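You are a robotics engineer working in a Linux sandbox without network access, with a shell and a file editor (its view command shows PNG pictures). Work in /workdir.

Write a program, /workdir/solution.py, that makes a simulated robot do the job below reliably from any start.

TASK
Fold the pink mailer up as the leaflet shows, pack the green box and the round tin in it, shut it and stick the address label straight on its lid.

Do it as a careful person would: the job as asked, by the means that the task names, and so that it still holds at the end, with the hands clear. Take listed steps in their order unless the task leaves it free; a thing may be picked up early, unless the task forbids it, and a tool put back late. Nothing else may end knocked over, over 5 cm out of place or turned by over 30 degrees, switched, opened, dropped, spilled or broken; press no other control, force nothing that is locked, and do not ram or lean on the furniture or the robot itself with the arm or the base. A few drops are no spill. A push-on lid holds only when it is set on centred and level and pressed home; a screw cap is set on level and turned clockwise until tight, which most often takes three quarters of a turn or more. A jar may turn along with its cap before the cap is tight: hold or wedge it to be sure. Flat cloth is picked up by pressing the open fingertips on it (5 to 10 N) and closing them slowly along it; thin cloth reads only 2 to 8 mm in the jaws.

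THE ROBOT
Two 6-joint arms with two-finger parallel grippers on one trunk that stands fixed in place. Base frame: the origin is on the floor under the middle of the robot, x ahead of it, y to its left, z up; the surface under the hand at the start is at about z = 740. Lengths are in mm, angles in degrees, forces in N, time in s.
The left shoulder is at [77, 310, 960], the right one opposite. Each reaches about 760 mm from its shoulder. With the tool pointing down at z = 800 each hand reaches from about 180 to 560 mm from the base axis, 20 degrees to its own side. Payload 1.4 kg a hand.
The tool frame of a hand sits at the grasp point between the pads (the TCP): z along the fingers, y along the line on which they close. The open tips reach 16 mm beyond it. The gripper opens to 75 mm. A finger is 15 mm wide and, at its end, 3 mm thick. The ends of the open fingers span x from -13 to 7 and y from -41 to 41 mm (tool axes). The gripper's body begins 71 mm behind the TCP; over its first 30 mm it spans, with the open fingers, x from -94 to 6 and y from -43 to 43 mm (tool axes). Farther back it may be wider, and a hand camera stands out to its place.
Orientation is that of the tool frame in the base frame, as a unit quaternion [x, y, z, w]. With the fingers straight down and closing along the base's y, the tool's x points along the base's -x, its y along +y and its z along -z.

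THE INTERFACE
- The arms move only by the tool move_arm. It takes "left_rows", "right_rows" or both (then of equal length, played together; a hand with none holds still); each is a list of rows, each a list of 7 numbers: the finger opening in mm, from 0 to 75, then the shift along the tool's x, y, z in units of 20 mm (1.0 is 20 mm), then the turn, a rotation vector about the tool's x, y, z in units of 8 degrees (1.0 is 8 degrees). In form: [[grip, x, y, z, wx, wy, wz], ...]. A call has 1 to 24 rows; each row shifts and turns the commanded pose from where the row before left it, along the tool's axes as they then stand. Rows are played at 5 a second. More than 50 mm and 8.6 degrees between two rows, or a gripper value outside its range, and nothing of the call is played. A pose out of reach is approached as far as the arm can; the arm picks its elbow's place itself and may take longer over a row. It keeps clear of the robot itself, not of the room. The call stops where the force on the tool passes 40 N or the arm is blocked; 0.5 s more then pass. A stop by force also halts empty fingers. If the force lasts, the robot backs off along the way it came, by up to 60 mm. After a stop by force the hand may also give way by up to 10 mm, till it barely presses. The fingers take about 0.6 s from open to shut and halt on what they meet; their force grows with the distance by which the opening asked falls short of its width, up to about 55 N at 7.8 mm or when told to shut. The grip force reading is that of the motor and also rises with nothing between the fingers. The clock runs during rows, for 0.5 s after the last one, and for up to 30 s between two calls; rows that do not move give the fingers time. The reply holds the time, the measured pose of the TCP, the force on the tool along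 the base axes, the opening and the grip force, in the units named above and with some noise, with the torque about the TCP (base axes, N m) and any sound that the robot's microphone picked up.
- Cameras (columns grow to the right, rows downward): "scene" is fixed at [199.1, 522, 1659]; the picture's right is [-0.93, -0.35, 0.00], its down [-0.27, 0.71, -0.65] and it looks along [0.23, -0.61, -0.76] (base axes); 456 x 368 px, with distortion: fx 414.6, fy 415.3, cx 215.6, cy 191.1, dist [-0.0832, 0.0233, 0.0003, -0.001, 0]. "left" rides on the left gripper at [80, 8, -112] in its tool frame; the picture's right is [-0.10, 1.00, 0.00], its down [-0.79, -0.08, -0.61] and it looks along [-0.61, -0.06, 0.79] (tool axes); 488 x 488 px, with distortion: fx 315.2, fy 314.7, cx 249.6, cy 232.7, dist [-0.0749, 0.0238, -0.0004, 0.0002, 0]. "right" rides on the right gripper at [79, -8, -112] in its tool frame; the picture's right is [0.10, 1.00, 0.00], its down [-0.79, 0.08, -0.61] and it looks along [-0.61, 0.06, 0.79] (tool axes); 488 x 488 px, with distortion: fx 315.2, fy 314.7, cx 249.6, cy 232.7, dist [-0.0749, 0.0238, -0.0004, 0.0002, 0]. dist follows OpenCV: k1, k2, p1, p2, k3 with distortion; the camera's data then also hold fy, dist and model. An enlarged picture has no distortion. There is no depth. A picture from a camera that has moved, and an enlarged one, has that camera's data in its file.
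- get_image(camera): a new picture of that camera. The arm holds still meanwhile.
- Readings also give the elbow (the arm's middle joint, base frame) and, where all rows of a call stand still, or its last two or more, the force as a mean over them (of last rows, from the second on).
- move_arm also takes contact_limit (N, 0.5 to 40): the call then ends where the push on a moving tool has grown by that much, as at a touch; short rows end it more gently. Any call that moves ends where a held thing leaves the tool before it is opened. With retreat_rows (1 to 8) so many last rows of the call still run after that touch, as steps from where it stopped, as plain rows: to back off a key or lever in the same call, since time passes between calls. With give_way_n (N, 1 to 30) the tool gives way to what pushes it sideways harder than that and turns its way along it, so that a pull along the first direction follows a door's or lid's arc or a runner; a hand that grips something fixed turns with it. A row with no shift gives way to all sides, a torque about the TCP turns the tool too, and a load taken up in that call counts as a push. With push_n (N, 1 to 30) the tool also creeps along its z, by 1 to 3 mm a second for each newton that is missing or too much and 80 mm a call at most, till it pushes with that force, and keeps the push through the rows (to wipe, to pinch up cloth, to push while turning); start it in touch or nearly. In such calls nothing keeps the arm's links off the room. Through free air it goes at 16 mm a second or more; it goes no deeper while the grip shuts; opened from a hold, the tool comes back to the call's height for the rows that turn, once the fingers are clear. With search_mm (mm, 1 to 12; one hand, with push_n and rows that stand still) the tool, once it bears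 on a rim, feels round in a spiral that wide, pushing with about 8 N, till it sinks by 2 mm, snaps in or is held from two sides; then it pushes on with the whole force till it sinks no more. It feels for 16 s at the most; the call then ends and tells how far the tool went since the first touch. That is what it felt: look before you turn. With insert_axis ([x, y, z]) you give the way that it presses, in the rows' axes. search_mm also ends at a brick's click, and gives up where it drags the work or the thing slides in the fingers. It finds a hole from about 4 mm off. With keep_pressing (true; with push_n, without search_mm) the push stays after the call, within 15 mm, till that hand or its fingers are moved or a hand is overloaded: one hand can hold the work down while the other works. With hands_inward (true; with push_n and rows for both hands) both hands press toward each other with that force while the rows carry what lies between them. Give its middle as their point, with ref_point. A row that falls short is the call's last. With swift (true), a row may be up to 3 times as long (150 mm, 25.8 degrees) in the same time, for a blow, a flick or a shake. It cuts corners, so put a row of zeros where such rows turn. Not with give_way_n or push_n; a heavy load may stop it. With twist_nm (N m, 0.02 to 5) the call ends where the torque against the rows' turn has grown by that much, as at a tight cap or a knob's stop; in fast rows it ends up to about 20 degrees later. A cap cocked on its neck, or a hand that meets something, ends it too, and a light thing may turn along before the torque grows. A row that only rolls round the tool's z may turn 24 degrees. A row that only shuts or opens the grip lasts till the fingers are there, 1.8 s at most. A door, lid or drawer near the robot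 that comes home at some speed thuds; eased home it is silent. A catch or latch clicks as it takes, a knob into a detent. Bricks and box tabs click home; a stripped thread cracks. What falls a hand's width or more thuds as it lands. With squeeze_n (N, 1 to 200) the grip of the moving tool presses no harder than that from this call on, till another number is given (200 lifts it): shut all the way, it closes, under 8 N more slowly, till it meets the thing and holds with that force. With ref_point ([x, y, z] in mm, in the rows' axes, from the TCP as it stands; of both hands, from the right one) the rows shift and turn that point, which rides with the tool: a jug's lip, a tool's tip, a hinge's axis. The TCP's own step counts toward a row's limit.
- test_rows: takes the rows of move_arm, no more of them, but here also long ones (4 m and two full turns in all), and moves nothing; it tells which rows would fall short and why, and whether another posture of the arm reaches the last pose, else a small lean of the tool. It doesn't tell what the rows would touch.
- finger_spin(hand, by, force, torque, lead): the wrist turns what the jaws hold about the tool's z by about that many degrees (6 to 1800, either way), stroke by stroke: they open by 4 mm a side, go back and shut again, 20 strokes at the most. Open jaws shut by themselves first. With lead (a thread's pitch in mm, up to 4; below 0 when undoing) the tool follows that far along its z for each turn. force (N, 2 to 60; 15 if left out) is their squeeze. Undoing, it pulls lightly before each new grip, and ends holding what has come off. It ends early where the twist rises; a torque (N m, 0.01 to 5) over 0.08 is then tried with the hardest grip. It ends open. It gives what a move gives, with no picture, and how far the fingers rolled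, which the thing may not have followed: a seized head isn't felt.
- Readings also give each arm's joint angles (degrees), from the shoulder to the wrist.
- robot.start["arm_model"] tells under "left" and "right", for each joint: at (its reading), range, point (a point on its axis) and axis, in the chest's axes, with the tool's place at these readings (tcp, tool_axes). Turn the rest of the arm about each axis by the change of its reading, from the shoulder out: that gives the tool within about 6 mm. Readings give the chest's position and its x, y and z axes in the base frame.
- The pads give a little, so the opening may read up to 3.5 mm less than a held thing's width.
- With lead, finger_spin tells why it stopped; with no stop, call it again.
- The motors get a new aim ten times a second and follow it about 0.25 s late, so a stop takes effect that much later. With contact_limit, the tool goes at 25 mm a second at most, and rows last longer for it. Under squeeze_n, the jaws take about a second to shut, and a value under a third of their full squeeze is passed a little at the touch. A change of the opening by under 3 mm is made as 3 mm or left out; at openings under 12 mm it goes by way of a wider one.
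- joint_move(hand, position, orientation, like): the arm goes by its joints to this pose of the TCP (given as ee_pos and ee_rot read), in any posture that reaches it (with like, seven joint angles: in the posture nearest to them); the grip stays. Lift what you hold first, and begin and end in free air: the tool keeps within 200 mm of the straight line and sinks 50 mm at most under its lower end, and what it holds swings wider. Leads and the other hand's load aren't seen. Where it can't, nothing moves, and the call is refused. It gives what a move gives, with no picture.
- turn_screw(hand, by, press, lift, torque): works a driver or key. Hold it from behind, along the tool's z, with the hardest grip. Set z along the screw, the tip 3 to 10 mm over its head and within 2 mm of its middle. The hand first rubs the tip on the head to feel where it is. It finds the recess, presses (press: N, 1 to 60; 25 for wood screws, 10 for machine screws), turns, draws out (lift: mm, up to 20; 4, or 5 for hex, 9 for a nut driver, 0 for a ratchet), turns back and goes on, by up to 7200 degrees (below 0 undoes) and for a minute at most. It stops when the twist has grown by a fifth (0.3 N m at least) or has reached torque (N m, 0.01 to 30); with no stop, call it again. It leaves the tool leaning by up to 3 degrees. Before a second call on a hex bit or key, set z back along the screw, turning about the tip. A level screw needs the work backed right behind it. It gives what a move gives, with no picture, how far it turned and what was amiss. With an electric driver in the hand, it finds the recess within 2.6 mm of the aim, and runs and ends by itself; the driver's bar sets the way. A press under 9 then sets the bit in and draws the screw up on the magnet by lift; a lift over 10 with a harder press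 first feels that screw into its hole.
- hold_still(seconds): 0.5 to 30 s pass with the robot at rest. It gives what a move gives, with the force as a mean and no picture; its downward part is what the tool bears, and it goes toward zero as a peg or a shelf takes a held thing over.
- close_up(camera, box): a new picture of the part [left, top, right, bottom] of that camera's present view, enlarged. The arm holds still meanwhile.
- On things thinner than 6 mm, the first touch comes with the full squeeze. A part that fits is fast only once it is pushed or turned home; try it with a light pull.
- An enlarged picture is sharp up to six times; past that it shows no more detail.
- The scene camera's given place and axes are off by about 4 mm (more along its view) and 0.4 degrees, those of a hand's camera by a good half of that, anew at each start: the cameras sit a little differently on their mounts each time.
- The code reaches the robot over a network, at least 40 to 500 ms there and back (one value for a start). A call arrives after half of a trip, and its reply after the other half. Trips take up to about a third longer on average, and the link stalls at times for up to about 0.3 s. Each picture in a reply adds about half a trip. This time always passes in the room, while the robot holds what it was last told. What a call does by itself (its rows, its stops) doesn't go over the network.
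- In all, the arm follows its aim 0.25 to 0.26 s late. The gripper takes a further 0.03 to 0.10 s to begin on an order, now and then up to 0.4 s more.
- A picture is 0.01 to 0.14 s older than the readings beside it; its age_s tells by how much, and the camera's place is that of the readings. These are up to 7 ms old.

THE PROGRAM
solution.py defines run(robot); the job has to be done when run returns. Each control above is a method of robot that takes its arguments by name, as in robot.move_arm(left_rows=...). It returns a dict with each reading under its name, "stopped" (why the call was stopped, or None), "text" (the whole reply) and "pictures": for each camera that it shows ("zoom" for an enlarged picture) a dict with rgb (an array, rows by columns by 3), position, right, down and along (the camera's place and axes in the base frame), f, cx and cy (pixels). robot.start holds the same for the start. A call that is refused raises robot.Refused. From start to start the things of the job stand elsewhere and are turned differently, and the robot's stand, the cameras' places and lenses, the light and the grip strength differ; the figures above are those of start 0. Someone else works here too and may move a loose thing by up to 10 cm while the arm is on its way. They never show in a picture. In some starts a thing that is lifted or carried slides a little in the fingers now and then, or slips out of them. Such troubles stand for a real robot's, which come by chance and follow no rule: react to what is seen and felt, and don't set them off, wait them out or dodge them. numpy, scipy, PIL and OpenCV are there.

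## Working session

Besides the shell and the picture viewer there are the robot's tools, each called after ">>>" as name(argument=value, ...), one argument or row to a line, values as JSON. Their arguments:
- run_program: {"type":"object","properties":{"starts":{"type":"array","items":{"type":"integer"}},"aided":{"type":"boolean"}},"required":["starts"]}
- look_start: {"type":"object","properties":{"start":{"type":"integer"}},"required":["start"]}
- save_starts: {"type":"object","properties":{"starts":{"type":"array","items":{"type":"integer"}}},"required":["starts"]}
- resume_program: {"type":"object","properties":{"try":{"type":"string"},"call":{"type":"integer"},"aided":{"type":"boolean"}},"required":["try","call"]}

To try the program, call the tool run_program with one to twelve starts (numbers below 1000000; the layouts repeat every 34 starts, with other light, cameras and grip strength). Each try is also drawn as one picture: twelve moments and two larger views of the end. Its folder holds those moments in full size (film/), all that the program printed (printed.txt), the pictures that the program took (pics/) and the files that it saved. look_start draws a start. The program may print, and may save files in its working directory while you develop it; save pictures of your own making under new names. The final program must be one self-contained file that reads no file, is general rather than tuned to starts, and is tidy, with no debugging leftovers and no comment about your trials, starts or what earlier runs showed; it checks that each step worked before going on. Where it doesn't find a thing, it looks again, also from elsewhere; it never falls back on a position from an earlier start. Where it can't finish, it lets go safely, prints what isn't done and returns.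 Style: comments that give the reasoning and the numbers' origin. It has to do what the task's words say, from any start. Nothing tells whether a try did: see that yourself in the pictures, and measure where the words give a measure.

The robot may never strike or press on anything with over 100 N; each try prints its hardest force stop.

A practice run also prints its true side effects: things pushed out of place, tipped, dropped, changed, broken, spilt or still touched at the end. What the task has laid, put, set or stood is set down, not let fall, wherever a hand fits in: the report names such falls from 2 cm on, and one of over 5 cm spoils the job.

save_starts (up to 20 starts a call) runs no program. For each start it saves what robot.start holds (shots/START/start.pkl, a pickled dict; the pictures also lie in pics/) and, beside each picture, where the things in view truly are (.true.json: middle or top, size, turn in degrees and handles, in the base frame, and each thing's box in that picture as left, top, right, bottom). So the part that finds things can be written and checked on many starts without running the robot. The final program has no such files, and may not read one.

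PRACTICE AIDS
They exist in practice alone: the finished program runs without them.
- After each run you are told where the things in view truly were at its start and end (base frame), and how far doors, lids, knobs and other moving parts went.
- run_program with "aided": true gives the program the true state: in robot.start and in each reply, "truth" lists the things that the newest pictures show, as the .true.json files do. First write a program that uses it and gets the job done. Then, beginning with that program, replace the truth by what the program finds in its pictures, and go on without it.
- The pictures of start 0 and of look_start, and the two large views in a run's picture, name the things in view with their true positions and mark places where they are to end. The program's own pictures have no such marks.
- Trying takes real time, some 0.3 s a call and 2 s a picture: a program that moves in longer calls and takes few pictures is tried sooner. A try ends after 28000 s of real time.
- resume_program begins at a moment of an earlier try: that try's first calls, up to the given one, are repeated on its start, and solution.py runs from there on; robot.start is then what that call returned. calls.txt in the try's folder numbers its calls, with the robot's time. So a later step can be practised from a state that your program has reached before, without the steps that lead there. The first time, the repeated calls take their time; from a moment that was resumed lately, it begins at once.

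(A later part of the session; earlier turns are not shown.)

```bash
cd /workdir && cat dev/c_shape.py dev/d_model.py dev/h_fold.py dev/z_dev.py
```

```text
def hand_spheres(opening):
    """The gripper as spheres (x, y, z, radius) in tool axes, from its given size and its outline."""
    out = []
    for z, back, thick in ((12, -7, 3), (4, -14, 4), (-6, -23, 5.5), (-18, -33, 8), (-30, -44, 12),
                           (-43, -58, 17), (-57, -90, 23)):
        r = max(thick / 2, 2.5)
        for x in np.linspace(6 - r, back + r, int((6 - back) / max(1.6 * r, 9)) + 1):
            out += [(x, s * (opening + thick) / 2, z, r) for s in (-1, 1)]
    out += [(x, y, -77, 11) for x in np.linspace(-84, -4, 5) for y in np.linspace(-33, 33, 4)]
    out += [(-44, 0, z, 30) for z in (-105, -130, -155, -180)] + [(-84, 0, -97, 15)]
    out += [(x, 0, -122, 7) for x in (0, 15, 30, 45, 60)] + [(88, 0, -120, 17)]
    return np.array(out, float)


def arm_spheres(arm, q, opening, real=True):
    """Spheres (x, y, z, radius) of the hand, wrist and forearm in the base frame."""
    p, R, P, A = arm.real(q) if real else arm.chain(q)
    hand = hand_spheres(opening)
    hand[:, :3] = hand[:, :3] @ R.T + p
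    wrist = p + R @ [-44, 0, -167]
    out = unit(P[4] - wrist)
    out = A[4] * np.sign(A[4] @ out)
    across = unit(cross(A[2], P[3] - P[2]))
    across *= np.sign(across[2]) or 1
    links = [(*(wrist + out * d), 34) for d in (50, 68)]
    links += [(*((wrist + out * 55) * (1 - f) + (P[3] + out * 25) * f), 26) for f in (0.5, 0.9)]
    links += [(*(P[3] + A[3] * d), 34) for d in (-12, 12)]
    links += [(*(P[2] * (1 - f) + P[3] * f + across * 45 * (1 - f)), 36) for f in np.linspace(0.1, 0.85, 6)]
    return np.vstack([hand, links])


def sphere_gap(a, b):
    return (np.linalg.norm(a[:, None, :3] - b[None, :, :3], axis=2) - a[:, 3, None] - b[None, :, 3]).min()


def body_gap(spheres):
    """Gap to the robot's own stand: solid for x < 155 and z < 852, as test_rows reports it."""
    d = spheres[:, [0, 2]] - [155, 852]
    return (np.linalg.norm(np.maximum(d, 0), axis=1) + np.minimum(d.max(1), 0) - spheres[:, 3]).min()


class Block:
    """An upright box: middle of its footprint, bearing of its first side, and size from the table up."""

    def __init__(self, centre, yaw, size):
        self.centre, self.yaw, self.size = vec(*centre[:2], TABLE), yaw, np.array(size, float)

    def gap(self, spheres):
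        d = np.abs((spheres[:, :3] - self.centre) @ rz(self.yaw)) - self.size * [0.5, 0.5, 1]
        return (np.linalg.norm(np.maximum(d, 0), axis=1) + np.minimum(d.max(1), 0) - spheres[:, 3]).min()


CARD = 2.8  # thickness of the board
TABLE = 740.0


def arc(u, v, radius, start, end, n):
    return [(u + radius * cosd(a), v + radius * sind(a)) for a in np.linspace(start, end, n)]


def both(half):
    return half + [(u, -v) for u, v in half[::-1]]


def blank():
    """The mailer's panels, measured on pictures of the flat blank: u runs towards the lid, v to the
    left, from the middle of the base. Each is (parent, point on its crease, way out, outline)."""
    panels = {
        "base": (None, (0, 0), (1, 0), both([(-54, 88.3), (54, 88.3)])),
        "front": ("base", (-54, 0), (-1, 0), both([(-111.5, 85.3), (-54, 85.3)])),
        "back": ("base", (54, 0), (1, 0), both([(54, 85.3), (111.8, 85.3)])),
        "lid": ("back", (112, 0), (1, 0), both([(112, 77.5), (216, 77.5)])),
        "tuck": ("lid", (216, 0), (1, 0), both([(216, 72.5)] + arc(250, 54, 18.5, 90, 0, 5))),
    }
    ear = [(57, 85.3), (57, 131), (61, 135), (94.5, 135), (108.5, 110.3), (110.3, 85.3)]
    wing = [(114, 77.5), (119, 92), (126, 102), (136, 110.5), (159, 126), (193, 126), (209, 77.5)]
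    for side, s in (("left", 1), ("right", -1)):
        for name, parent, crease, outline in (
                ("front ear", "front", 85, [(-u, v) for u, v in ear]),
                ("back ear", "back", 85, ear),
                ("wing", "lid", 77, wing),
                ("outer", "base", 88.3, [(-55.5, 88.3), (-55.5, 146.3), (55.5, 146.3), (55.5, 88.3)]),
                ("top", side + " outer", 146.3, [(-51.2, 146.3), (-51, 153.1), (51, 153.1), (51.2, 146.3)]),
                ("inner", side + " top", 153.1, [(-51, 153.1), (-48.4, 209.4), (48.4, 209.4), (51, 153.1)])):
            panels[f"{side} {name}"] = (parent, (0, s * crease), (0, s), [(u, s * v) for u, v in outline])
    for name, (parent, point, out, outline) in panels.items():
        outline = np.array(outline, float)
        area = np.sum(outline[:, 0] * np.roll(outline[:, 1], -1) - outline[:, 1] * np.roll(outline[:, 0], -1))
        outline = outline[::1 if area > 0 else -1]
        panels[name] = (parent, vec(*point, CARD / 2), vec(*out, 0), np.c_[outline, np.full(len(outline), CARD / 2)])
    return panels


PANELS = blank()


class Mailer:
    """Where the mailer's base lies, and how far each crease is folded (degrees from flat)."""

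    def __init__(self, origin, R, folds=None):
        self.origin, self.R = np.array(origin, float), R
        self.folds = {name: 0.0 for name in PANELS} | (folds or {})

    def but(self, folds):
        return Mailer(self.origin, self.R, self.folds | folds)

    def at(self, u, v, z):
        return self.origin + self.R @ [u, v, z]

    def frames(self):
        """For each panel (R, t), which take a point of the flat blank to where it now is."""
        out = {}
        for name, (parent, point, way, _) in PANELS.items():
            R, t = out.get(parent, (self.R, self.origin))
            folded = R @ turn(cross(way, UP) * self.folds[name])
            out[name] = folded, t + R @ point - folded @ point
        return out

    def gaps(self, spheres):
        """Each panel's least distance from the spheres."""
        out = {}
        for name, (R, t) in self.frames().items():
            outline = PANELS[name][3]
            normals = unit(cross(np.roll(outline, -1, 0) - outline, UP))
            p = (spheres[:, :3] - t) @ R
            beside = np.maximum((p @ normals.T - (outline * normals).sum(1)).max(1), 0)
            out[name] = (np.hypot(beside, p[:, 2] - CARD / 2) - spheres[:, 3]).min() - CARD / 2
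        return out


def held(az, pitch=0.0, lean=0.0):
    """A hand's orientation in the mailer's axes: its camera's side faces the bearing az, its top
    is tipped by pitch towards that side, and the whole leans by lean towards az + 90."""
    return rz(az) @ rx(-lean) @ ry(pitch) @ DOWN @ rz(180)


class Job:
    chunk = 99

    def __init__(self, hands, mailer):
        self.hands, self.mailer = hands, mailer

    def at(self, point, R=None, grip=None, push=(0, 0, 0), twist=(0, 0, 0)):
        """A way point given in the mailer's axes."""
        M = self.mailer.R
        return At(self.mailer.at(*point), None if R is None else M @ R, grip, M @ push, M @ twist)

    def pinch(self, side, panel, edge, bearing, az, pitch, lean=48, press=16, squeeze=5, shove=3, dwell=0):
        """Starts a crease with one hand. One fingertip presses the board inside the crease, the other
        squeezes the panel's edge (at `edge`, from the bearing `bearing`), and the hand leans over the
        first fingertip, so that friction lifts the edge. Tells whether the edge stayed in the jaws."""
        hands = self.hands
        hinge, out = PANELS[panel][1:3]
        axis, across = cross(out, UP), vec(cosd(bearing), sind(bearing), 0)
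        start = self.mailer.folds[panel]
        if "top" in panel:
            start += self.mailer.folds[panel.replace("top", "inner")]
            hinge = hinge + 3.4 * out

        def rim(angle):
            return hinge + turn(axis * angle) @ (vec(*edge, CARD / 2) - hinge)

        inner = vec(*rim(start)[:2], CARD) - 74.5 * across
        x = cross(UP, across)
        x *= np.sign(x @ [cosd(az), sind(az), 0])
        level = held(np.degrees(np.arctan2(x[1], x[0])), pitch)
        upright = turn(axis * -2) @ level
        above = rim(start)[2] - 0.3  # how far up the outer finger the edge lies
        middle = inner + 37.5 * across - [0, 0, 4]
        land = middle + 5 * across
        hands.move(**{side: [self.at(land + [0, 0, above + 30], turn(axis * -3) @ level, 75), self.at(land + [0, 0, 12])]},
                   options=dict(squeeze_n=200))
        slide = self.at(middle, push=-7 * across - 5 * UP)
        hold = -press * UP - shove * across
        down = self.at(middle, upright, 75, hold, cross(-25 * across, -press * UP))
        hands.move(**{side: [self.at(land - [0, 0, 2]), self.at(land, push=-5 * UP), slide, slide]}, speed=40)
        hands.move(**{side: [down]})
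        hands.move(**{side: [At(down.tip, down.R, 45, down.push, down.twist)] * 2}, options=dict(squeeze_n=squeeze))
        way = []
        for angle in np.arange(start + 2, 135, 4.0):
            span = rim(angle) - inner
            flat = np.hypot(span @ out, span[2])
            tilt = np.degrees(np.arctan2(span[2], span @ out) - np.arcsin((above - 1.2) / flat))
            if tilt > lean:
                break
            Q = turn(axis * tilt)
            width = span @ (Q @ across)
            middle = inner + Q @ across * width / 2
            lift = 2 * turn(axis * angle) @ UP
            way.append(self.at(middle - [0, 0, 2], Q @ upright, 30, hold, cross(inner - middle, hold) + cross(span, lift)))
        hands.move(**{side: way + [way[-1]] * int(5 * dwell)}, speed=40)
        self.note()
        caught = hands.width(side) > width - 14
        # Lean back the same way and let the card spring back between the fingers.
        width = hands.goal[side].grip = hands.width(side)
        back = [At(w.tip, w.R, width + (75 - width) * f, w.push, w.twist) for w, f in zip(way[::-2], np.linspace(0, 1, len(way[::-2])))]
        hands.move(**{side: back + [down, self.at(land + [0, 0, 6]), self.at((*land[:2], 60))]}, options=dict(squeeze_n=200))
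        return caught

    def on_lid(self, back, lid, grip, out=0.0, push=(0, 0, 0)):
        """The left hand astride the lid, 72 mm above its crease, when the back wall and the lid
        stand at these angles to the table; drawn back along its fingers by `out`."""
        R = held(90, 45, lid - 90)
        point = vec(54 + 58 * cosd(back) + 72 * cosd(lid), 45, 1.4 + 58 * sind(back) + 72 * sind(lid))
        return self.at(point - out * R[:, 2], R, grip, push)

    def on_front(self, angle, grip, press=0.0, v=-40, pitch=25):
        """The right hand's fingertips 14 mm above the front crease, the wall at this angle."""
        return self.at((-54 - 14 * cosd(angle), v, 1.4 + 14 * sind(angle)), held(-90, pitch, angle - 90), grip, (0, 0, -press))

    def note(self):
        pass

    def hold_base(self, side, u, v, pitch=15, press=22, grip=75):
        R = held(90 if side == "left" else -90, pitch)
        return [self.at((u, v, 60), R, grip), self.at((u, v, 12))], [self.at((u, v, -3)), self.at((u, v, -2), push=(0, 0, -press))]


# ---------------------------------------------------------------- development aids
import pickle, os, json, sys, traceback
np.set_printoptions(precision=1, suppress=True, linewidth=220)
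_log = open('log.txt', 'w', buffering=1)
def log(*a): print(*a, file=_log)
SHORT = {'front wall':'F','back wall':'B','lid':'lid','tuck flap':'tuck'}
for _s in ('left','right'):
    for _n,_k in (('front ear','fe'),('back ear','be'),('outer wall','o'),('wall top','t'),('inner wall','i'),('lid wing','w')): SHORT[f'{_s} {_n}'] = _s[0].upper()+_k
def truth_line(r):
    out = []
    for t in r.get('truth') or []:
        n = t['name']
        if n == 'pink mailer': out.insert(0, f"M{t['centre']} {t['yaw']+90} tilt {t['tilt']}")
        elif n[12:] in SHORT and n.startswith('pink') and abs(t['now']) > 0.6: out.append(f"{SHORT[n[12:]]}={t['now']:.0f}")
        elif n in ('green box','round tin','address label') and os.environ.get('ITEMS'): out.append(f"{n[:5]}{t['centre']} {t['yaw']} {t['tilt']}")
    return ' '.join(out)
class Counting:
    def __init__(s, robot, n=0): s._r = robot; s.n = n; s.start = robot.start; s.Refused = robot.Refused; s.truth = None
    def __getattr__(s, k):
        f = getattr(s._r, k)
        def g(**kw):
            r = f(**kw); s.n += 1
            if r.get('truth'): s.truth = r['truth']
            for line in r['text'].split('\n'):
                if k in ('move_arm','joint_move','hold_still') and not line.startswith(('t:','stops so far','left_','right_','left joints','right joints','chest')): log('    !', line[:230])
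            return r
        return g
FRAME = [np.zeros(3), np.eye(3)]
def _trace(self, sides):
    o, M = FRAME
    for s in sides:
        p, Rr = self.pose(s); a = self.goal[s].tip
        log(f"#{self.robot.n} {self.reply['t']} {s[0].upper()} at {M.T@(p-o)} d {M.T@(p-a)} r {M.T@turn_of(Rr@self.goal[s].R.T)} F {M.T@self.force(s)}{' w %.1f g %.1f'%(self.width(s),self.reply[s+'_grip_force']) if self.width(s) else ''}", self.reply['stopped'] or '')
Hands.trace = _trace
def shot(h, centre=None, half=200, cam='scene', tag=''):
    sc = h.robot.start.get('pictures', {}).get('scene') or SCENE[0]
    if cam == 'scene':
        d = np.array([sc['right'], sc['down'], sc['along']]) @ ((FRAME[0] + [0,0,40] if centre is None else centre) - sc['position'])
        x, y, w = sc['cx'] + sc['f']*d[0]/d[2], sc['cy'] + sc['f']*d[1]/d[2], sc['f']*half/d[2]
        r = h.robot.close_up(camera='scene', box=[max(0,x-w), max(0,y-w*.8), min(455,x+w), min(367,y+w*.8)]); p = r['pictures']['zoom']
    else:
        r = h.robot.get_image(camera=cam); p = r['pictures'][cam]
    cv2.imwrite(f'v{h.robot.n:03d}{tag}.png', p['rgb'][..., ::-1])
    log(f'#{h.robot.n} shot {tag}', truth_line(r))
    return r
SCENE = [None]
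def cached(robot, n):
    h = Hands(Counting(robot)); c = pickle.load(open(f'/workdir/dev/cal{n}.pkl', 'rb'))
    for s in SIDES: h.arm[s].errors = c[s]
    FRAME[:] = c['frame']; SCENE[0] = robot.start['pictures']['scene']
    for s in SIDES: h.anchor(s)
    return h
def save(h, name, **extra):
    d = {k: v for k, v in h.__dict__.items() if k != 'robot'}
    d['arm'] = {s: a.__dict__ for s, a in h.arm.items()}; d['goal'] = {s: a.__dict__ for s, a in h.goal.items()}
    pickle.dump(dict(h=d, frame=FRAME, scene=SCENE[0], n=h.robot.n, **extra), open(name + '.pkl', 'wb')); log('SAVED', name, 'call', h.robot.n)
def load(robot, path):
    c = pickle.load(open('/workdir/runs/' + path + '.pkl', 'rb')); h = Hands.__new__(Hands); h.__dict__.update(c['h']); h.robot = Counting(robot, c['n'])
    h.arm = {}; h.goal = {s: At(**d) for s, d in c['h']['goal'].items()}
    for s in SIDES: h.arm[s] = Arm.__new__(Arm); h.arm[s].__dict__.update(c['h']['arm'][s])
    FRAME[:] = c['frame']; SCENE[0] = c['scene']
    return h, c
def W(u, v, z): return FRAME[0] + FRAME[1] @ [u, v, z]
def A(z, x): return FRAME[1] @ axes(z, x)
TABLE = 740.0
OBST = {'feeder': Block(vec(443,-295,0)+rz(-103)@[0,43,0], -103, (118,120,76)), 'label': Block((443,-295), -103, (60,80,76))}
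_play = Hands.play
def play_checked(self, tracks, **options):
    n = max(len(t) for t in tracks.values()); worst = [99, 99, 999]; near = {}
    for k in sorted(set(range(0, n, 2)) | {n-1}):
        st = {s: (tracks[s][min(k, len(tracks[s])-1)] if s in tracks else (self.aim[s], self.joints(s), self.goal[s])) for s in SIDES}
        S = {s: arm_spheres(self.arm[s], st[s][0], st[s][2].grip, real=False) for s in SIDES}
        worst[0] = min(worst[0], *[body_gap(S[s]) for s in tracks]); worst[1] = min(worst[1], sphere_gap(S['left'], S['right']))
        S = {s: arm_spheres(self.arm[s], st[s][1], st[s][2].grip) for s in SIDES}; worst[2] = min(worst[2], sphere_gap(S['left'], S['right']))
    for k in sorted(set(range(0, n, 2)) | {n-1}):
        for s in tracks:
            t = tracks[s][min(k, len(tracks[s])-1)]; S = arm_spheres(self.arm[s], t[1], t[2].grip)
            for name, b in OBST.items(): near[name] = min(near.get(name, 99), b.gap(S))
    if any(v < 10 for v in near.values()): log('    TIGHT', *[f'{k} {v:.0f}' for k, v in near.items() if v < 10])
    if worst[0] < 14 or worst[1] < 12 or worst[2] < 25: log('    TIGHT body %.0f arms %.0f real %.0f' % tuple(worst))
    if DRY:
        for s in tracks:
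            self.aim[s], q, self.goal[s] = tracks[s][-1]; self.reply = dict(self.reply); self.reply[s+'_joint angles'] = np.insert(q, 2, 0)
        self.robot.n += 1; log('#%d' % self.robot.n, *[f'{s[0]} {FRAME[1].T@(self.goal[s].tip-FRAME[0])} q {self.aim[s].round()}' for s in tracks]); return None
    return _play(self, tracks, **options)
Hands.play = play_checked
DRY = bool(os.environ.get('DRY'))
if DRY:
    def shot(*a, **k): pass
    def _anchor(self, side): self.aim[side] = self.joints(side); self.goal[side] = At(*self.pose(side), self.goal[side].grip)
    Hands.anchor = _anchor
def P(u, v, z, R=None, g=None, f=(0,0,0), t=(0,0,0)): return At(W(u,v,z), R, g, FRAME[1] @ np.array(f, float), FRAME[1] @ np.array(t, float))
def tipshot(h, side, half=60, tag=''):
    if DRY: return
    r = h.robot.close_up(camera=side, box=[249-half, 185-half, 249+half, 185+half]); cv2.imwrite(f'v{h.robot.n:03d}{tag}.png', r['pictures']['zoom']['rgb'][..., ::-1]); log(f'#{h.robot.n} shot', truth_line(r))
def park(s): return At(vec(250, 430 if s=='left' else -480, 950), DOWN, 75)
def peek(h, tag=''):
    if DRY: return
    r = h.robot.close_up(camera='scene', box=_box(h, 170)); cv2.imwrite(f'v{h.robot.n:03d}{tag}.png', r['pictures']['zoom']['rgb'][..., ::-1]); log(f'#{h.robot.n}   >>', truth_line(r))
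def _box(h, half):
    sc = SCENE[0]; d = np.array([sc['right'], sc['down'], sc['along']]) @ (FRAME[0] + [0,0,40] - sc['position'])
    x, y, w = sc['cx'] + sc['f']*d[0]/d[2], sc['cy'] + sc['f']*d[1]/d[2], sc['f']*half/d[2]
    return [max(0,x-w), max(0,y-w*.8), min(455,x+w), min(367,y+w*.8)]
def O(az, pitch=0, lean=0):
    """camera side at azimuth az (mailer frame); pitch: top towards camera side; lean: top towards az+90"""
    return FRAME[1] @ rz(az) @ rx(-lean) @ ry(pitch) @ np.diag([1., -1, -1])
def T(h, name): return next((t for t in h.robot.truth if t['name'] == ('pink mailer ' + name).strip()), None)
def sync(h):
    if DRY: return
    peek(h); m = T(h, ''); yaw = m['yaw'] + 90
    for a, b in (('left inner wall', 'right inner wall'), ('left back ear', 'right back ear'), ('left front ear', 'right front ear')):
        if T(h, a) and T(h, b):
            d = np.subtract(T(h, a)['centre'], T(h, b)['centre']); y2 = np.degrees(np.arctan2(-d[0], d[1]))
            if abs(y2 - yaw) < 0.9: yaw = y2; break
    FRAME[:] = [vec(*m['centre'][:2], 740), rz(yaw)]
def pinch(h, side, H, out, L, th0, lean, az, pitch=0, d=None, N=24, squeeze=14, show=True, hover=20):
    """H: hinge point (u,v); out: azimuth of flap"""
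    o = vec(cosd(out), sind(out), 0); H = vec(*H, 1.4)
    d = 70 - L*cosd(th0) if d is None else d
    I = H - d*o + [0,0,1.4]; s = max(L*sind(th0) - 1.4, -2.5) + 1.4
    sg = np.sign(-o @ [cosd(az+90), sind(az+90), 0])
    def st(th, g, n, lift=1):
        E = H + L*(cosd(th)*o + sind(th)*UP); D = np.linalg.norm(E-I)
        phi = np.degrees(np.arctan2((E-I)[2], (E-I)@o) - np.arcsin(min(s/D,.98))); y = cosd(phi)*o + sind(phi)*UP
        mid = I + y*np.sqrt(max(D*D - s*s,1))/2
        return phi, P(*mid, O(az, pitch, sg*phi), g, [0,0,-n], cross(I-mid, [0,0,-n]) + lift*cross(E-I, 2*(cosd(th)*UP - sind(th)*o)))
    R = O(az, pitch, -sg*1.5); m = I + 37.5*o
    h.move(**{side: [P(*m[:2], L*sind(th0)+hover, R, 75), P(*m[:2], 10)]}, options=dict(squeeze_n=200))
    h.move(**{side: [P(*m[:2], 2), P(*m[:2], 2, f=[0,0,-N], t=cross(-25*o, [0,0,-N]))]}, speed=40)
    g = h.goal[side]
    h.move(**{side: [At(g.tip, g.R, 0, g.push, g.twist)]*5}, options=dict(squeeze_n=squeeze))
    way = []
    for th in np.arange(th0+2, 135, 4.):
        phi, at = st(th, 0, N)
        if phi > lean: break
        way.append(at)
    log('   to theta', th-4)
    h.move(**{side: way}, speed=40)
    if show: peek(h)
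    g = way[-1]
    h.move(**{side: [At(g.tip, g.R, 75, g.push, g.twist)]*2 + [At(g.tip + [0,0,3], g.R), P(*m[:2], 65, R)]}, options=dict(squeeze_n=200))

NAMES = {'front':'front wall','back':'back wall','lid':'lid','tuck':'tuck flap'}
for _s in SIDES:
    for _a,_b in (('front ear','front ear'),('back ear','back ear'),('outer','outer wall'),('top','wall top'),('inner','inner wall'),('wing','lid wing')): NAMES[f'{_s} {_a}'] = f'{_s} {_b}'
def check(h, side, at, m, q=None):
    """offline: reach and gaps of one pose"""
    q, mar = h.arm[side].solve(at.tip - TIP*at.R[:,2], at.R, h.aim[side] if q is None else q)
    S = arm_spheres(h.arm[side], q, at.grip or 0); g = m.gaps(S)
    return q, S, f"q{q.round()} mar {mar:.0f} body {body_gap(S):.0f} table {(S[:,2]-S[:,3]).min()-740:.0f} " + ' '.join(f'{k}:{v:.0f}' for k, v in g.items() if v < 6)
def front(h, v=-30, keep=True):
    th = 0
    for k in range(2):
        pinch(h,'right',(-54,v),180,57.5,th,48,-90,8,show=False); sync(h)
        th = (20+15*k) if DRY else T(h,'front wall')['now']
    def at(lean,g,N=8,z=14,du=0): return P(-54+du+z*sind(lean),v,1.4+z*cosd(lean),O(-90,20,lean),g,[0,0,-N])
    h.move(right=[P(-76,v,50,O(-90,20,0),75),P(-76,v,3),P(-76,v,3,f=[0,0,-12])],speed=80)
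    h.move(right=[P(-66,v,3,g=35,f=[0,0,-12]),P(-56,v,3,g=10,f=[0,0,-12]),at(0,12,0),at(0,0,0),at(0,0,0)],options=dict(squeeze_n=50),speed=50)
    h.move(right=[at(46,0,8)],speed=50); peek(h)
    h.move(right=[at(0,0,3)],speed=50); peek(h)
def _look(self):
    h = self.hands
    if not DRY:
        sync(h); folds = dict(self.mailer.folds)
        for k, n in NAMES.items():
            if T(h, n): folds[k] = T(h, n)['now']
        self.mailer = Mailer(FRAME[0], FRAME[1], folds)
    else: FRAME[:] = self.mailer.origin, self.mailer.R
Job.look = _look
Job.note = lambda self: peek(self.hands)
def job(robot, n=5):
    h = cached(robot, n); return Job(h, Mailer(*FRAME))
def keep(j, name): save(j.hands, name, mailer=j.mailer.__dict__, extra={k: v for k, v in j.__dict__.items() if k not in ('hands', 'mailer')})
def back(robot, path):
    h, c = load(robot, path); j = Job(h, Mailer(**c['mailer'])); j.__dict__.update(c['extra']); return j
def expect(j, **f):
    if DRY: j.mailer = j.mailer.but({k.replace('_', ' '): v for k, v in f.items()})

def gaps(j, side, ats, folds={}):
    q = j.hands.aim[side]
    for at in ats:
        q, S, t = check(j.hands, side, at, j.mailer.but(folds), q); log('   chk', t)

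def touch(j, m=None, tag=''):
    """non-fingertip parts near the mailer"""
    h = j.hands; m = m or j.mailer
    for s in SIDES:
        S = arm_spheres(h.arm[s], h.joints(s), h.goal[s].grip); H = hand_spheres(h.goal[s].grip)
        body = np.r_[H[:, 2] < -25, np.ones(len(S) - len(H), bool)]
        g = {k: v for k, v in m.gaps(S[body]).items() if v < 2 and not (k == 'front' and v > -3 and h.goal[s].grip < 3)}; t = (S[body, 2] - S[body, 3]).min() - 740
        if g or t < 10: log(f'    NEAR{tag} {s[0].upper()}', ' '.join(f'{k}:{v:.0f}' for k, v in g.items()), f'table {t:.0f}' if t < 10 else '')
def true_mailer(j):
    h = j.hands; folds = dict(j.mailer.folds); m = T(h, '')
    for k, n in NAMES.items():
        if T(h, n): folds[k] = T(h, n)['now']
    if not T(h, 'back wall') and T(h, 'lid') and m:
        d = rz(-m['yaw'] - 90) @ (np.subtract(T(h, 'lid')['centre'], m['centre'])); folds['back'] = np.degrees(np.arctan2(d[2], d[0] - 54)) - folds['lid'] * 0.47
    return Mailer(vec(*m['centre'][:2], 740), rz(m['yaw'] + 90), folds) if m else j.mailer.but(folds)
def _note(self, **f):
    expect(self, **f)
    if DRY: touch(self)
    else: peek(self.hands); touch(self, true_mailer(self))
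Job.note = _note
def _look(self):
    h = self.hands
    if not DRY:
        peek(h); m = true_mailer(self); FRAME[:] = m.origin, m.R; self.mailer = m
    else: FRAME[:] = self.mailer.origin, self.mailer.R
Job.look = _look
def away(s): return At(vec(130, 560 if s=='left' else -560, 990), rz(60 if s=='left' else -60) @ DOWN, 75)
def w_(a): return vec(cosd(a), 0, sind(a))
```

```bash
cd /workdir && cat tmp/lib.py
```

```text
def w_(a): return vec(cosd(a), 0, sind(a))
def lid(j,B,L,g,v=62,push=(0,0,0),off=0,plane=None,shift=(0,0,0),out=0,M=0):
    R=held(90,45,(L if plane is None else plane)-90); n=vec(sind(L),0,-cosd(L))
    c=vec(54,v,1.4)+58*w_(B); tip=c+62*w_(L)+n*off
    return j.at(tip+shift-out*R[:,2],R,g,push,cross(vec(54,20,0)-tip,push)+vec(0,-M,0))
def wait(h,t):
    if not DRY: h.reply=h.robot.hold_still(seconds=t)
def fr(j,th,s,lean,g,N,v=-35,gap=0,p=35):
    R=held(-90,p,lean); up=vec(sind(lean),0,cosd(lean)); y=vec(cosd(lean),0,-sind(lean))
    H=vec(-54,v,1.4); w=vec(-cosd(th),0,sind(th)); n=vec(sind(th),0,cosd(th))
    tip=H+57.5*w-1.4*n-s*up if th<90+lean else H+(57.5-s)*w-1.4*n
    d=unit(y+np.clip((n@up)/(n@y),-.8,.8)*up); push=N*d/(d@n)
    return j.at(tip+y*(g/2-gap),R,g,push,cross(-y*g/2,push))
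def ear(j,side,wall,e,F,gap=0,r=38,pitch=48,hz=10):
    s=1 if side=='left' else -1; k=1 if wall=='back' else -1; th=j.mailer.folds[wall]
    w=vec(k*cosd(th),0,sind(th)); n=vec(-k*sind(th),0,cosd(th)); v=vec(0,s,0)
    d=v*cosd(e)+n*sind(e); m=-v*sind(e)+n*cosd(e)
    c=vec(54*k,85*s,1.4)+hz*w+r*d
    lean=np.interp(e,[0,70],[5 if k<0 else -5,0])*k*-s
    off=1.4+gap+np.interp(e,[0,45,90],[2.5,5,5])
    return j.at(c-m*off,held(90*s,pitch,lean),0,F*m*[1,1,0])
def carry(j,to,yaw=0,side='right',v=-30):
    h=j.hands; R=held(-90 if side=='right' else 90,15)
    h.move(**{side:[j.at((-58,v,85),R,30),j.at((-57,v,22))]}); h.move(**{side:[j.at((-54,v,22),grip=20)]+[j.at((-54,v,22),grip=0)]*2})
    return lambda: (setattr(j,'mailer',Mailer(vec(*to,740),rz(yaw),j.mailer.folds)), h.move(**{side:[j.at((-54,v,23),R,0)]*3},speed=80), h.move(**{side:[j.at((-54,v,22),R,30),j.at((-57,v,85))]}))
def unhold(j,side):
    h=j.hands; p,R=h.pose(side); h.move(**{side:[At(p+[0,0,3]),At(p-25*R[:,2]+[0,0,10]),At(p-110*R[:,2]+[0,0,20])]})
def hold(j,side,u=0,v=55,pitch=35,grip=60):
    h=j.hands; s=1 if side=='left' else -1; R=held(90*s,pitch); a,b=j.hold_base(side,u,v*s,pitch=pitch,grip=grip)
    h.move(**{side:[j.at(vec(u,v*s,20)-100*R[:,2],R,grip),j.at((u,v*s,14))]}); h.move(**{side:b},speed=40)
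def earg(j,e,g,th=85,r=30,hz=22,F=0,out=0,side='right'):
    s=1 if side=='left' else -1
    Q=ry(th-90); d=vec(sind(e),s*cosd(e),0); m=vec(cosd(e),-s*sind(e),0)
    return j.at(vec(-54,85*s,1.4)+Q@(r*d+[0,0,hz+out]),Q@held(-s*(90+e),18),g,F*Q@m)
def jaw(j,side,v,z,lean,g,u=0,pitch=5,F=(0,0),az=180):
    """outer fingertip at (v,z); lean outward"""
    s=1 if side=='left' else -1; y=vec(0,-s*cosd(lean),sind(lean))
    return j.at(vec(u,s*v,z)+y*g/2,rx(-s*lean)@held(180+s*(180-az),pitch),g,(0,-s*F[0],F[1]))
def onwall(j,side,th=88,g=0,v=58,hz=20,pitch=38,press=0,out=0):
    s=1 if side=='left' else -1; R=ry(th-90)@held(90*s,pitch)
    return j.at(vec(-54,v*s,1.4)+ry(th-90)@[0,0,hz]-out*R[:,2],R,g,(0,0,-press))
def grab(j,side,th=88,**k):
    h=j.hands; h.move(**{side:[onwall(j,side,84,30,out=75,**k),onwall(j,side,84,30,**k)]})
    h.move(**{side:[onwall(j,side,84,20,**k),onwall(j,side,84,0,**k),onwall(j,side,th,0,press=5,**k)]},options=dict(squeeze_n=200))
def oninner(j,side,o,ti,g,r=30,u=-15,pitch=4,F=(0,0),out=0,off=0,t=0):
    s=1 if side=='left' else -1; d=lambda a: vec(0,s*cosd(a),sind(a)); al=o+ti
    p=vec(u,s*88.3,1.4)+58*d(o)+6.8*d(o+t)+(r+out)*d(al)+off*d(al+90)
    return j.at(p,rx(-s*(90-al))@held(180,pitch),g,(0,-s*F[0],F[1]))
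def one(j,side,wall,pitch,hz,top=140,hold=6):
    h=j.hands; s=1 if side=='left' else -1; n=f'{side} {wall} ear'; E=lambda e,F,gap=0: ear(j,side,wall,e,F,gap=gap,pitch=pitch,hz=hz)
    e0=j.mailer.folds[n]; w=E(e0,0,gap=11); out=j.mailer.R@vec(0,35*s,25)
    h.move(**{side:[At(w.tip+out+[0,0,50],w.R,0),At(w.tip+out),w]}); j.note()
    for es in ((e0+5,15,30,45),(60,75,90,105,120,top)):
        h.move(**{side:[E(e,np.interp(e,[0,40,135],[0.5,1.5,2])) for e in es]},speed=60); j.note(**{n:es[-1]})
    wait(h,hold)
    h.move(**{side:[E(e,0) for e in (120,100,80,65)]+[j.at((0,140*s,45)),j.at((-20,150*s,100))]},speed=80); expect(j,**{n:85}); j.look()
def shift(j,d):
    j.mailer=Mailer(j.mailer.origin+d,j.mailer.R,j.mailer.folds); FRAME[0]=j.mailer.origin
def Mh(j,z,g,f=0,u=20,p=36): return j.at((u,85,z),held(180,p),g,(0,0,-f))
def place(j,side,xy,yaw,lift=2,**G):
    h=j.hands; m=j.mailer; j.mailer=Mailer(vec(*xy,740+lift),rz(yaw),m.folds)
    h.move(**{side:[onwall(j,side,88,0,**G)]*3},speed=80)
    j.mailer=Mailer(vec(*xy,740),rz(yaw),m.folds); FRAME[:]=j.mailer.origin,j.mailer.R
    h.move(**{side:[onwall(j,side,88,0,press=5,**G)]})
def under(j,side,o,s=24,lean=None,g=56,F=1.5,u=-22,pitch=None,az=180):
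    pitch=np.interp(o,[20,70],[15,24]) if pitch is None else pitch
    lean=np.interp(o,[20,90],[48,30]) if lean is None else lean
    v,z=88.3+121*cosd(o)+1.4*sind(o),1.4+121*sind(o)-1.4*cosd(o); a=max(o,90-lean)
    return jaw(j,side,v-s*cosd(a),z-s*sind(a),lean,g,u=u,pitch=pitch,F=(F*sind(o),F*cosd(o)),az=az)
def tgrip(j,side,o,t,g,F=0,rho=2.5,out=0,u=-24,pitch=17):
    return oninner(j,side,o,t,g,r=rho-6.8,u=u,pitch=pitch,F=(-F*sind(o),-F*cosd(o)),out=out,t=t)
def upper(j,side,v,z,lean,g,F=(0,0),u=-16,pitch=21):
    return jaw(j,side,v+g*cosd(lean),z-g*sind(lean),lean,g,u=u,pitch=pitch,F=F)
def corner(j,side,o,s,lean,g,F=0,gap=0,u=-22,pitch=16):
    v,z=88.3+58*cosd(o)+(1.4+gap)*sind(o),1.4+58*sind(o)-(1.4+gap)*cosd(o); a=max(o,90-lean)
    return jaw(j,side,v-s*cosd(a),z-s*sind(a),lean,g,u=u,pitch=pitch,F=(F*sind(o),F*cosd(o)))
def side_roll(j,s,holder):
    h=j.hands; k=1 if s=='left' else -1; mv=lambda way,**kw: h.move(**{s:way},**kw); n=lambda o,t=0,i=0: {s+'_outer':o,s+'_top':t,s+'_inner':i}
    G=lambda *a,**kw: tgrip(j,s,*a,**kw); C=lambda *a,**kw: corner(j,s,*a,**kw)
    S=lambda v,z,lean,g,F=(0,0),u=-16,pitch=21: jaw(j,s,v,z,lean,g,u=u,pitch=pitch,F=F)
    w=under(j,s,11,F=0); out=j.mailer.R@vec(0,38*k,4)
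    h.move(**{s:[At(w.tip+out+[0,0,70],w.R,56),At(w.tip+out)],('right' if k>0 else 'left'):[holder(1)]}); mv([w],speed=60); j.note()
    h.move(**{('right' if k>0 else 'left'):[holder(0)]},speed=50); j.note(**n(11))
    mv([under(j,s,o,g=44,pitch=16,lean=46) for o in (20,32,44)]+[C(45,-2,45,40,1.5)],speed=80); j.note(**n(45))
    mv([G(45,0,0)]*4,options=dict(squeeze_n=30)); j.note()
    mv([G(38,30,0,3),G(28,70,0,4),G(50,40,0,-1),G(70,20,0,-2,pitch=19),G(90,0,0,-3,pitch=19)],speed=70); j.note(**n(90))
    mv([G(70,15,0),G(50,28,0),G(50,28,30),G(50,28,30,out=75)],options=dict(squeeze_n=200)); expect(j,**n(46,30)); j.look()
    P=dict(u=-22,pitch=16)
    mv([S(205,80,35,50,**P),S(195,34,45,50,**P),S(150,28,46,50,**P),C(44,15,46,50,1),C(60,12,46,50,2),C(75,11,44,50,2.5,pitch=19),C(90,10,38,48,3,u=-16,pitch=21)],speed=80); j.note(**n(90,60))
    mv([S(90,45,20,44,(2,-2)),S(90,36,8,44,(1,-2)),S(90,26,0,37,(0,-1.5)),S(90,14,0,32)],speed=50); j.note(**n(90,90,60))
    R=held(180,20); A=lambda z,g,f=0: j.at((-14,85*k,z),R,g,(0,0,-f))
    mv([S(90,14,0,20),S(90,15,0,10),A(16,0),A(16,0)],options=dict(squeeze_n=50)); j.note(**n(90,70,110))
    mv([A(16,22),A(28,22)]); mv([A(28,0)]*5,options=dict(squeeze_n=6))
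    mv([A(22,0,12)]*2,speed=30); j.note(**n(90,85,95))
    mv([A(22,26),j.at((-20,85*k,90))],options=dict(squeeze_n=200)); j.look()
```

```bash
cd /workdir && for r in 033 034 039 041 051 053 054 058 060 062 063; do echo "=== $r"; awk '/^def side_roll|^def corner|^def upper|^def tgrip|^def under|^def place|^def Mh|^def shift|^def one|^def w_/{last=NR} {a[NR]=$0} END{for(i=NR;i>0;i--) if(a[i] ~ /^def run\(/){s=i;break}; for(i=s;i<=NR;i++) print a[i]}' runs/${r}_start5/solution.py; done
```

```text
=== 033
def run(robot):
    j=job(robot); h=j.hands
    a,b=j.hold_base('right',-20,-65,pitch=30)
    h.move(right=a[:1],left=[j.at((70,140,120),held(90,5),75)])
    h.move(right=a[1:]); h.move(right=b,speed=40)
    j.pinch('left','back',(41,79),(109.7,97),90,3,lean=44); expect(j,back=10); j.look(); keep(j,'s0')
    B0=j.mailer.folds['back']; s0=144*sind(B0)
    w=rear(j,B0,B0,s0,88,75,121,32,gap=7)
    h.move(left=[At(w.tip+[0,0,60],w.R,75),At(w.tip+[0,0,12])]); h.move(left=[At(w.tip-[0,0,3]),At(w.tip-[0,0,1])],speed=40); j.note()
    h.move(left=[rear(j,B0,B0,s0-2,88,75,121,32,f=1.5)],speed=40); j.note(); keep(j,'s1')
    def P_(B):
        fl=22*min(B-B0,33)/33+0.16*max(B-B0-33,0)
        return rear(j,B,B+fl,np.interp(B,[B0,B0+5,30,55],[s0-2,s0+3,s0+5,32]),88,np.interp(B,[35,65],[75,45]),np.interp(B,[20,50],[121,100]),np.interp(B,[20,50],[32,45]),f=1.5)
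    for lo,hi in ((B0+2,26),(28,47),(50,71)):
        h.move(left=[P_(B) for B in np.arange(lo,hi,4.)],speed=60); j.note()
    keep(j,'s2')
=== 034
def run(robot):
    j=back(robot,'033_start5/s2'); h=j.hands
    h.move(left=[lid(j,88,97,45,100,(-1,0,0),-21,90),lid(j,88,97,45,62,(-1,0,0),-21,90)],speed=60); j.note()
    h.move(left=[lid(j,90,93,20,62,off=-8)]+[lid(j,90,92,0)]*4,speed=60); j.note()
    h.move(left=[lid(j,90,90,0,push=(-1,0,-9),M=130)],speed=60); j.note()
    h.move(right=[At(h.pose('right')[0]+[0,0,3]),j.at((-20,-70,50)),j.at((-20,-230,140))]); j.note(); keep(j,'s0')
    h.move(left=[lid(j,B,B,0,push=(0,0,-9),M=130+(B-90)*2) for B in (100,110,120)],speed=60); j.note()
    h.move(left=[lid(j,B,B,0,push=(0,0,-10),M=130+(B-90)*3) for B in (130,138)],speed=60); j.note()
    h.move(left=[lid(j,B,B,0,push=(0,0,-(B-70)/7),M=(B-80)*3) for B in (125,110,95)],speed=60); j.note()
    h.move(left=[lid(j,88,88,0,shift=(25,0,0))],speed=60); j.note(); keep(j,'s1')
    h.move(left=[lid(j,88,88,50,shift=(25,0,0))]*3+[lid(j,88,88,50,shift=(25,0,0),out=100)]); j.look(); keep(j,'s2')
=== 039
def run(robot):
    j=back(robot,'034_start5/s0'); h=j.hands
    sh=(35,20,0)
    h.move(left=[lid(j,90,90,0,shift=(0,0,2)),lid(j,90,90,0,shift=(35,20,2)),lid(j,90,90,0,push=(0,0,-9),M=130,shift=sh)],speed=80); j.note()
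    h.move(left=[lid(j,B,B,0,push=(0,0,-9),M=130+(B-90)*4,shift=sh) for B in (100,110,120,130,140)],speed=80); j.note()
    wait(h,14); j.note()
    h.move(left=[lid(j,B,B,0,push=(0,0,-(B-70)/7),M=(B-80)*3,shift=sh) for B in (125,110,95)]+[lid(j,85,85,0,shift=(25,20,0))],speed=80)
    h.move(left=[lid(j,85,85,50,shift=(25,20,0))]*3+[lid(j,85,85,50,shift=(25,20,0),out=100)]); expect(j,back=79); 
    if DRY: j.mailer.origin+=[20,20,0]
    j.look(); keep(j,'s0')
    a,b=j.hold_base('left',22,58,pitch=42,grip=38)
    h.move(left=[j.at((22,200,170),held(90,42),38),j.at((22,110,110))]+a,right=[j.at((-79,-65,90),held(-90,10),75)]); h.move(left=b,speed=40); j.note()
    j.pinch('right','front',(-41.5,-60),(-111.5,-60),-90,12,lean=34); expect(j,front=13); j.look(); keep(j,'s1')
    F0=j.mailer.folds['front']; s0=57.5*sind(F0)
    w=fr(j,F0,s0,-12,50,0,gap=7)
    h.move(right=[At(w.tip+[0,0,45],w.R,50),At(w.tip+[0,0,10])]); h.move(right=[At(w.tip-[0,0,1]),At(w.tip+[0,0,1])],speed=40)
    def P_(t): return fr(j,t,np.interp(t,[F0,40,90],[s0+1,16,15]),np.interp(t,[30,80,135],[-12,0,10]),np.interp(t,[40,90],[50,30]),np.interp(t,[F0,50,90,135],[1.5,4.5,5.5,7]))
    for lo,hi in ((F0,36),(40,56),(60,76),(80,101),(105,141)):
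        ts=np.arange(lo,hi,5.); h.move(right=[P_(t) for t in ts],speed=60); log('cmd',ts[-1]); j.note(front=ts[-1])
    wait(h,14); j.note()
    h.move(right=[P_(t) for t in (125,110)]+[fr(j,t,15,0,30,0) for t in (95,80,70)],speed=60)
    h.move(right=[At(h.goal['right'].tip+[0,0,50])]); expect(j,front=79); j.look(); keep(j,'s2')
=== 041
def run(robot):
    j=back(robot,'039_start5/s1'); h=j.hands
    for k in range(2):
        ok=j.pinch('right','front',(-111.5,-68),180,-90,14,lean=32,dwell=2); expect(j,front=13); j.look(); log('caught',ok)
        if ok: break
    keep(j,'s0')
    if not ok: return
    F0=j.mailer.folds['front']; s0=57.5*sind(F0)
    w=fr(j,F0,s0,-12,50,0,gap=7)
    h.move(right=[At(w.tip+[0,0,45],w.R,50),At(w.tip+[0,0,10])]); h.move(right=[At(w.tip-[0,0,1]),At(w.tip+[0,0,1])],speed=40)
    def P_(t): return fr(j,t,np.interp(t,[F0,40,90],[s0+1,16,15]),np.interp(t,[30,80,135],[-12,0,10]),np.interp(t,[40,90],[50,30]),np.interp(t,[F0,50,90,135],[1.5,4,5,6]))
    for lo,hi in ((F0,36),(40,56),(60,76),(80,101),(105,141)):
        ts=np.arange(lo,hi,5.); h.move(right=[P_(t) for t in ts],speed=60); log('cmd',ts[-1]); j.note(front=ts[-1])
    wait(h,12); j.note()
    h.move(right=[P_(t) for t in (125,110)]+[fr(j,t,15,0,30,0) for t in (95,80,70)],speed=60)
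    h.move(right=[At(h.goal['right'].tip+[0,0,50])]); expect(j,front=79); j.look(); keep(j,'s1')
=== 051
def run(robot):
    j=back(robot,'041_start5/s1'); h=j.hands
    def P_(t): return fr(j,t,15,np.interp(t,[30,80,135],[-12,0,10]),40,np.interp(t,[70,90,135],[0,4,6]))
    w=P_(70); h.move(right=[At(w.tip+[0,0,40],w.R,40),w])
    h.move(right=[P_(t) for t in (80,95,110,125,136)],speed=70); j.note(front=136)
    w=P_(136); M=j.mailer.R
    def push(f):
        p=M@vec(.42,0,-.9)*f; return At(w.tip,w.R,40,p,cross(-20*M[:,0],p))
    for f in (12,20,28):
        h.move(right=[push(f)]*2); j.note()
    wait(h,10); j.note()
    h.move(right=[P_(t) for t in (136,125,110)]+[fr(j,t,15,0,30,0) for t in (95,80,70)],speed=60)
    h.move(right=[At(h.goal['right'].tip+[0,0,50])]); expect(j,front=79); j.look(); keep(j,'s1')
=== 053
def run(robot):
    j=back(robot,'052_start5/s0'); h=j.hands
    one(j,'right','front',32,14,top=140,hold=7)
    place(j,'left',(350,-20),-3); j.look(); keep(j,'s1')
    m=j.mailer; j.mailer=Mailer(m.origin+[0,0,30],m.R,m.folds); up=onwall(j,'left',88,0); j.mailer=m
    w=under(j,'right',11,F=0); out=m.R@vec(0,-38,4)
    h.move(left=[up],right=[At(w.tip+out+[0,0,70],w.R,56),At(w.tip+out)]); h.move(right=[w],speed=60); j.note()
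    h.move(left=[onwall(j,'left',88,0),onwall(j,'left',88,0,press=5)],speed=50); j.note(right_outer=11)
    h.move(right=[under(j,'right',o) for o in range(20,95,12)],speed=90); j.note(right_outer=90); wait(h,3)
    h.move(right=[under(j,'right',o,F=0) for o in (75,60,45,38)]+[jaw(j,'right',215,75,40,50,u=-22,pitch=22)]); expect(j,right_outer=50); j.look(); keep(j,'s2')
    h.move(left=[onwall(j,'left',86,30),onwall(j,'left',86,30,out=90),j.at((40,170,190))]); j.look()
    B=j.mailer.folds['back']
    h.move(left=[lid(j,B,B,60,plane=88,shift=(8,0,0),out=80),lid(j,B,B,60,plane=88,shift=(8,0,0))]); j.note()
    h.move(left=[lid(j,B,B,30,plane=88),lid(j,B+4,B+10,0,plane=84),lid(j,B+4,B+10,0,plane=84)],options=dict(squeeze_n=200)); j.note()
    h.move(left=[lid(j,95,80,0,push=(0,0,-7))],speed=50); expect(j,back=90,lid=-10); j.look(); keep(j,'s3')
=== 054
def run(robot):
    j=back(robot,'053_start5/s1'); h=j.hands
    m=j.mailer; j.mailer=Mailer(m.origin+[0,0,30],m.R,m.folds); up=onwall(j,'left',88,0); j.mailer=m
    w=under(j,'right',11,F=0); out=m.R@vec(0,-38,4)
    h.move(left=[up],right=[At(w.tip+out+[0,0,70],w.R,56),At(w.tip+out)]); h.move(right=[w],speed=60); j.note()
    h.move(left=[onwall(j,'left',88,0),onwall(j,'left',88,0,press=5)],speed=50); j.note(right_outer=11)
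    h.move(right=[under(j,'right',o) for o in range(20,95,12)],speed=90); j.note(right_outer=90); wait(h,3)
    h.move(right=[under(j,'right',o,F=0) for o in (75,60,45,38)]+[jaw(j,'right',215,75,40,50,u=-22,pitch=18)]); expect(j,right_outer=50); j.look(); keep(j,'s2')
    h.move(left=[onwall(j,'left',86,30),onwall(j,'left',86,30,out=90),j.at((40,170,190))]); j.look()
    B=j.mailer.folds['back']
    h.move(left=[lid(j,B,B,60,plane=88,shift=(8,0,0),out=80),lid(j,B,B,60,plane=88,shift=(8,0,0))])
    h.move(left=[lid(j,B+6,B+6,30,plane=84),lid(j,B+14,B+14,0),lid(j,B+14,B+14,0)],options=dict(squeeze_n=200)); j.note()
    h.move(left=[lid(j,92,92,0,push=(0,0,-7))],speed=50); expect(j,back=90); j.look(); keep(j,'s3')
=== 058
def run(robot):
    j=back(robot,'054_start5/s3'); h=j.hands; s='right'
    G=lambda *a,**k: tgrip(j,s,*a,**k); C=lambda *a,**k: corner(j,s,*a,**k)
    S=lambda v,z,lean,g,F=(0,0),u=-16,pitch=21: jaw(j,'right',v,z,lean,g,u=u,pitch=pitch,F=F)
    h.move(right=[G(46,0,40,out=80),G(46,0,30)],speed=80)
    h.move(right=[G(46,0,0)]*4,options=dict(squeeze_n=30))
    h.move(right=[G(38,30,0,3),G(28,70,0,4),G(50,40,0,-1),G(70,20,0,-2,u=-24,pitch=19),G(90,0,0,-3,pitch=19)],speed=60); j.note(right_outer=90,right_top=0)
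    h.move(right=[G(70,15,0),G(50,28,0),G(50,28,30),G(50,28,30,out=75)],options=dict(squeeze_n=200)); expect(j,right_outer=46,right_top=30); j.look(); keep(j,'s4')
    P=dict(u=-22,pitch=16)
    h.move(right=[S(205,80,35,50,**P),S(195,32,45,50,**P),S(150,28,46,50,**P),C(44,15,46,50,1),C(60,12,46,50,2),C(75,11,44,50,2.5,pitch=19),C(90,10,38,48,3,u=-16,pitch=21)],speed=70); j.note(right_outer=90,right_top=60); keep(j,'s5')
    h.move(right=[S(90,45,20,42,(2,-2.5))],speed=40); j.note(right_top=90)
    h.move(right=[S(90,38,12,38,(1,-3)),S(90,28,5,28,(0,-3))],speed=40); j.note(right_inner=60)
    h.move(right=[S(90,22,0,18,(0,-3))],speed=40); j.note(right_inner=78)
    h.move(right=[j.at((-16,-85,20),grip=0,push=(0,0,-3))]*5,options=dict(squeeze_n=15)); j.note(right_inner=90)
    h.move(right=[j.at((-16,-85,20),grip=40)],options=dict(squeeze_n=200)); j.note()
=== 060
def run(robot):
    j=back(robot,'058_start5/s5'); h=j.hands; s='right'
    S=lambda v,z,lean,g,F=(0,0),u=-16,pitch=21: jaw(j,'right',v,z,lean,g,u=u,pitch=pitch,F=F)
    h.move(right=[S(90,45,20,44,(2,-2)),S(90,36,8,44,(1,-2)),S(90,26,0,37,(0,-1.5)),S(90,13,0,31)],speed=50)
    h.move(right=[S(90,14,0,20),S(90,15,0,10),j.at((-16,-85,16),grip=0),j.at((-16,-85,16),grip=0)],options=dict(squeeze_n=50)); log(h.reply['text'][-300:] if not DRY else ''); j.note(right_outer=90,right_top=70,right_inner=110)
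    h.move(right=[j.at((-16,-85,16),grip=30),j.at((-20,-85,90))],options=dict(squeeze_n=200)); j.look(); keep(j,'s6')
    R=held(-90,5)
    h.move(right=[j.at((-16,-88,85),R,30),j.at((-16,-88,68))])
    for f in (8,16,24,32):
        h.move(right=[j.at((-16,-88,61),push=(0,0,-f))]*2,speed=40); j.note()
    log(h.reply['text'][-300:] if not DRY else '')
    h.move(right=[j.at((-16,-88,64)),j.at((-16,-110,120))]); j.look(); keep(j,'s7')
=== 062
def run(robot):
    j=back(robot,'060_start5/s6'); h=j.hands; s='right'
    R=held(180,20)
    h.move(right=[j.at((-13,-85,24),R,24)]); h.move(right=[j.at((-13,-85,24),R,0)]*5,options=dict(squeeze_n=6)); j.note()
    h.move(right=[j.at((-13,-85,20),R,0,(0,0,-11))]*2,speed=30); j.note()
    h.move(right=[j.at((-13,-85,20),R,20)]); j.note()
    h.move(right=[j.at((-13,-85,18),R,0)]*4,options=dict(squeeze_n=50)); j.note()
    h.move(right=[j.at((-13,-85,18),rx(-9)@R,0,(0,0,-8))]*2); j.note()
    h.move(right=[j.at((-13,-85,18),rx(-9)@R,12,(0,0,-8)),j.at((-13,-85,18),R,24)]); j.note()
    h.move(right=[j.at((-20,-85,90))],options=dict(squeeze_n=200)); j.look()
    R=held(-90,5)
    h.move(right=[j.at((-16,-88,85),R,30),j.at((-16,-88,68))])
    for f in (10,20):
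        h.move(right=[j.at((-16,-88,61),push=(0,0,-f))]*2,speed=40); j.note()
    h.move(right=[j.at((-16,-88,64)),j.at((-16,-110,120))]); j.look(); keep(j,'s7')
=== 063
def run(robot):
    j=back(robot,'062_start5/s7'); h=j.hands; W_=dict(v=45,pitch=42,hz=36)
    h.move(left=[lid(j,88,88,40),lid(j,88,88,40,out=90),j.at((-20,200,170))],options=dict(squeeze_n=200)); j.look()
    grab(j,'right',**W_); place(j,'right',(355,-50),0,**W_); j.look()
    one(j,'left','front',32,14,top=140,hold=5)
    one(j,'left','back',48,10,top=150,hold=5); keep(j,'s8')
    def holder(up):
        a=onwall(j,'right',88,0,press=0 if up else 5,**W_)
        if not up: return a
        Q=j.mailer.R@rx(7)@j.mailer.R.T; c=j.mailer.at(0,-90,0)
        return At(c+Q@(a.tip-c)+[0,0,3],Q@a.R,0)
    side_roll(j,'left',holder); keep(j,'s9')
```

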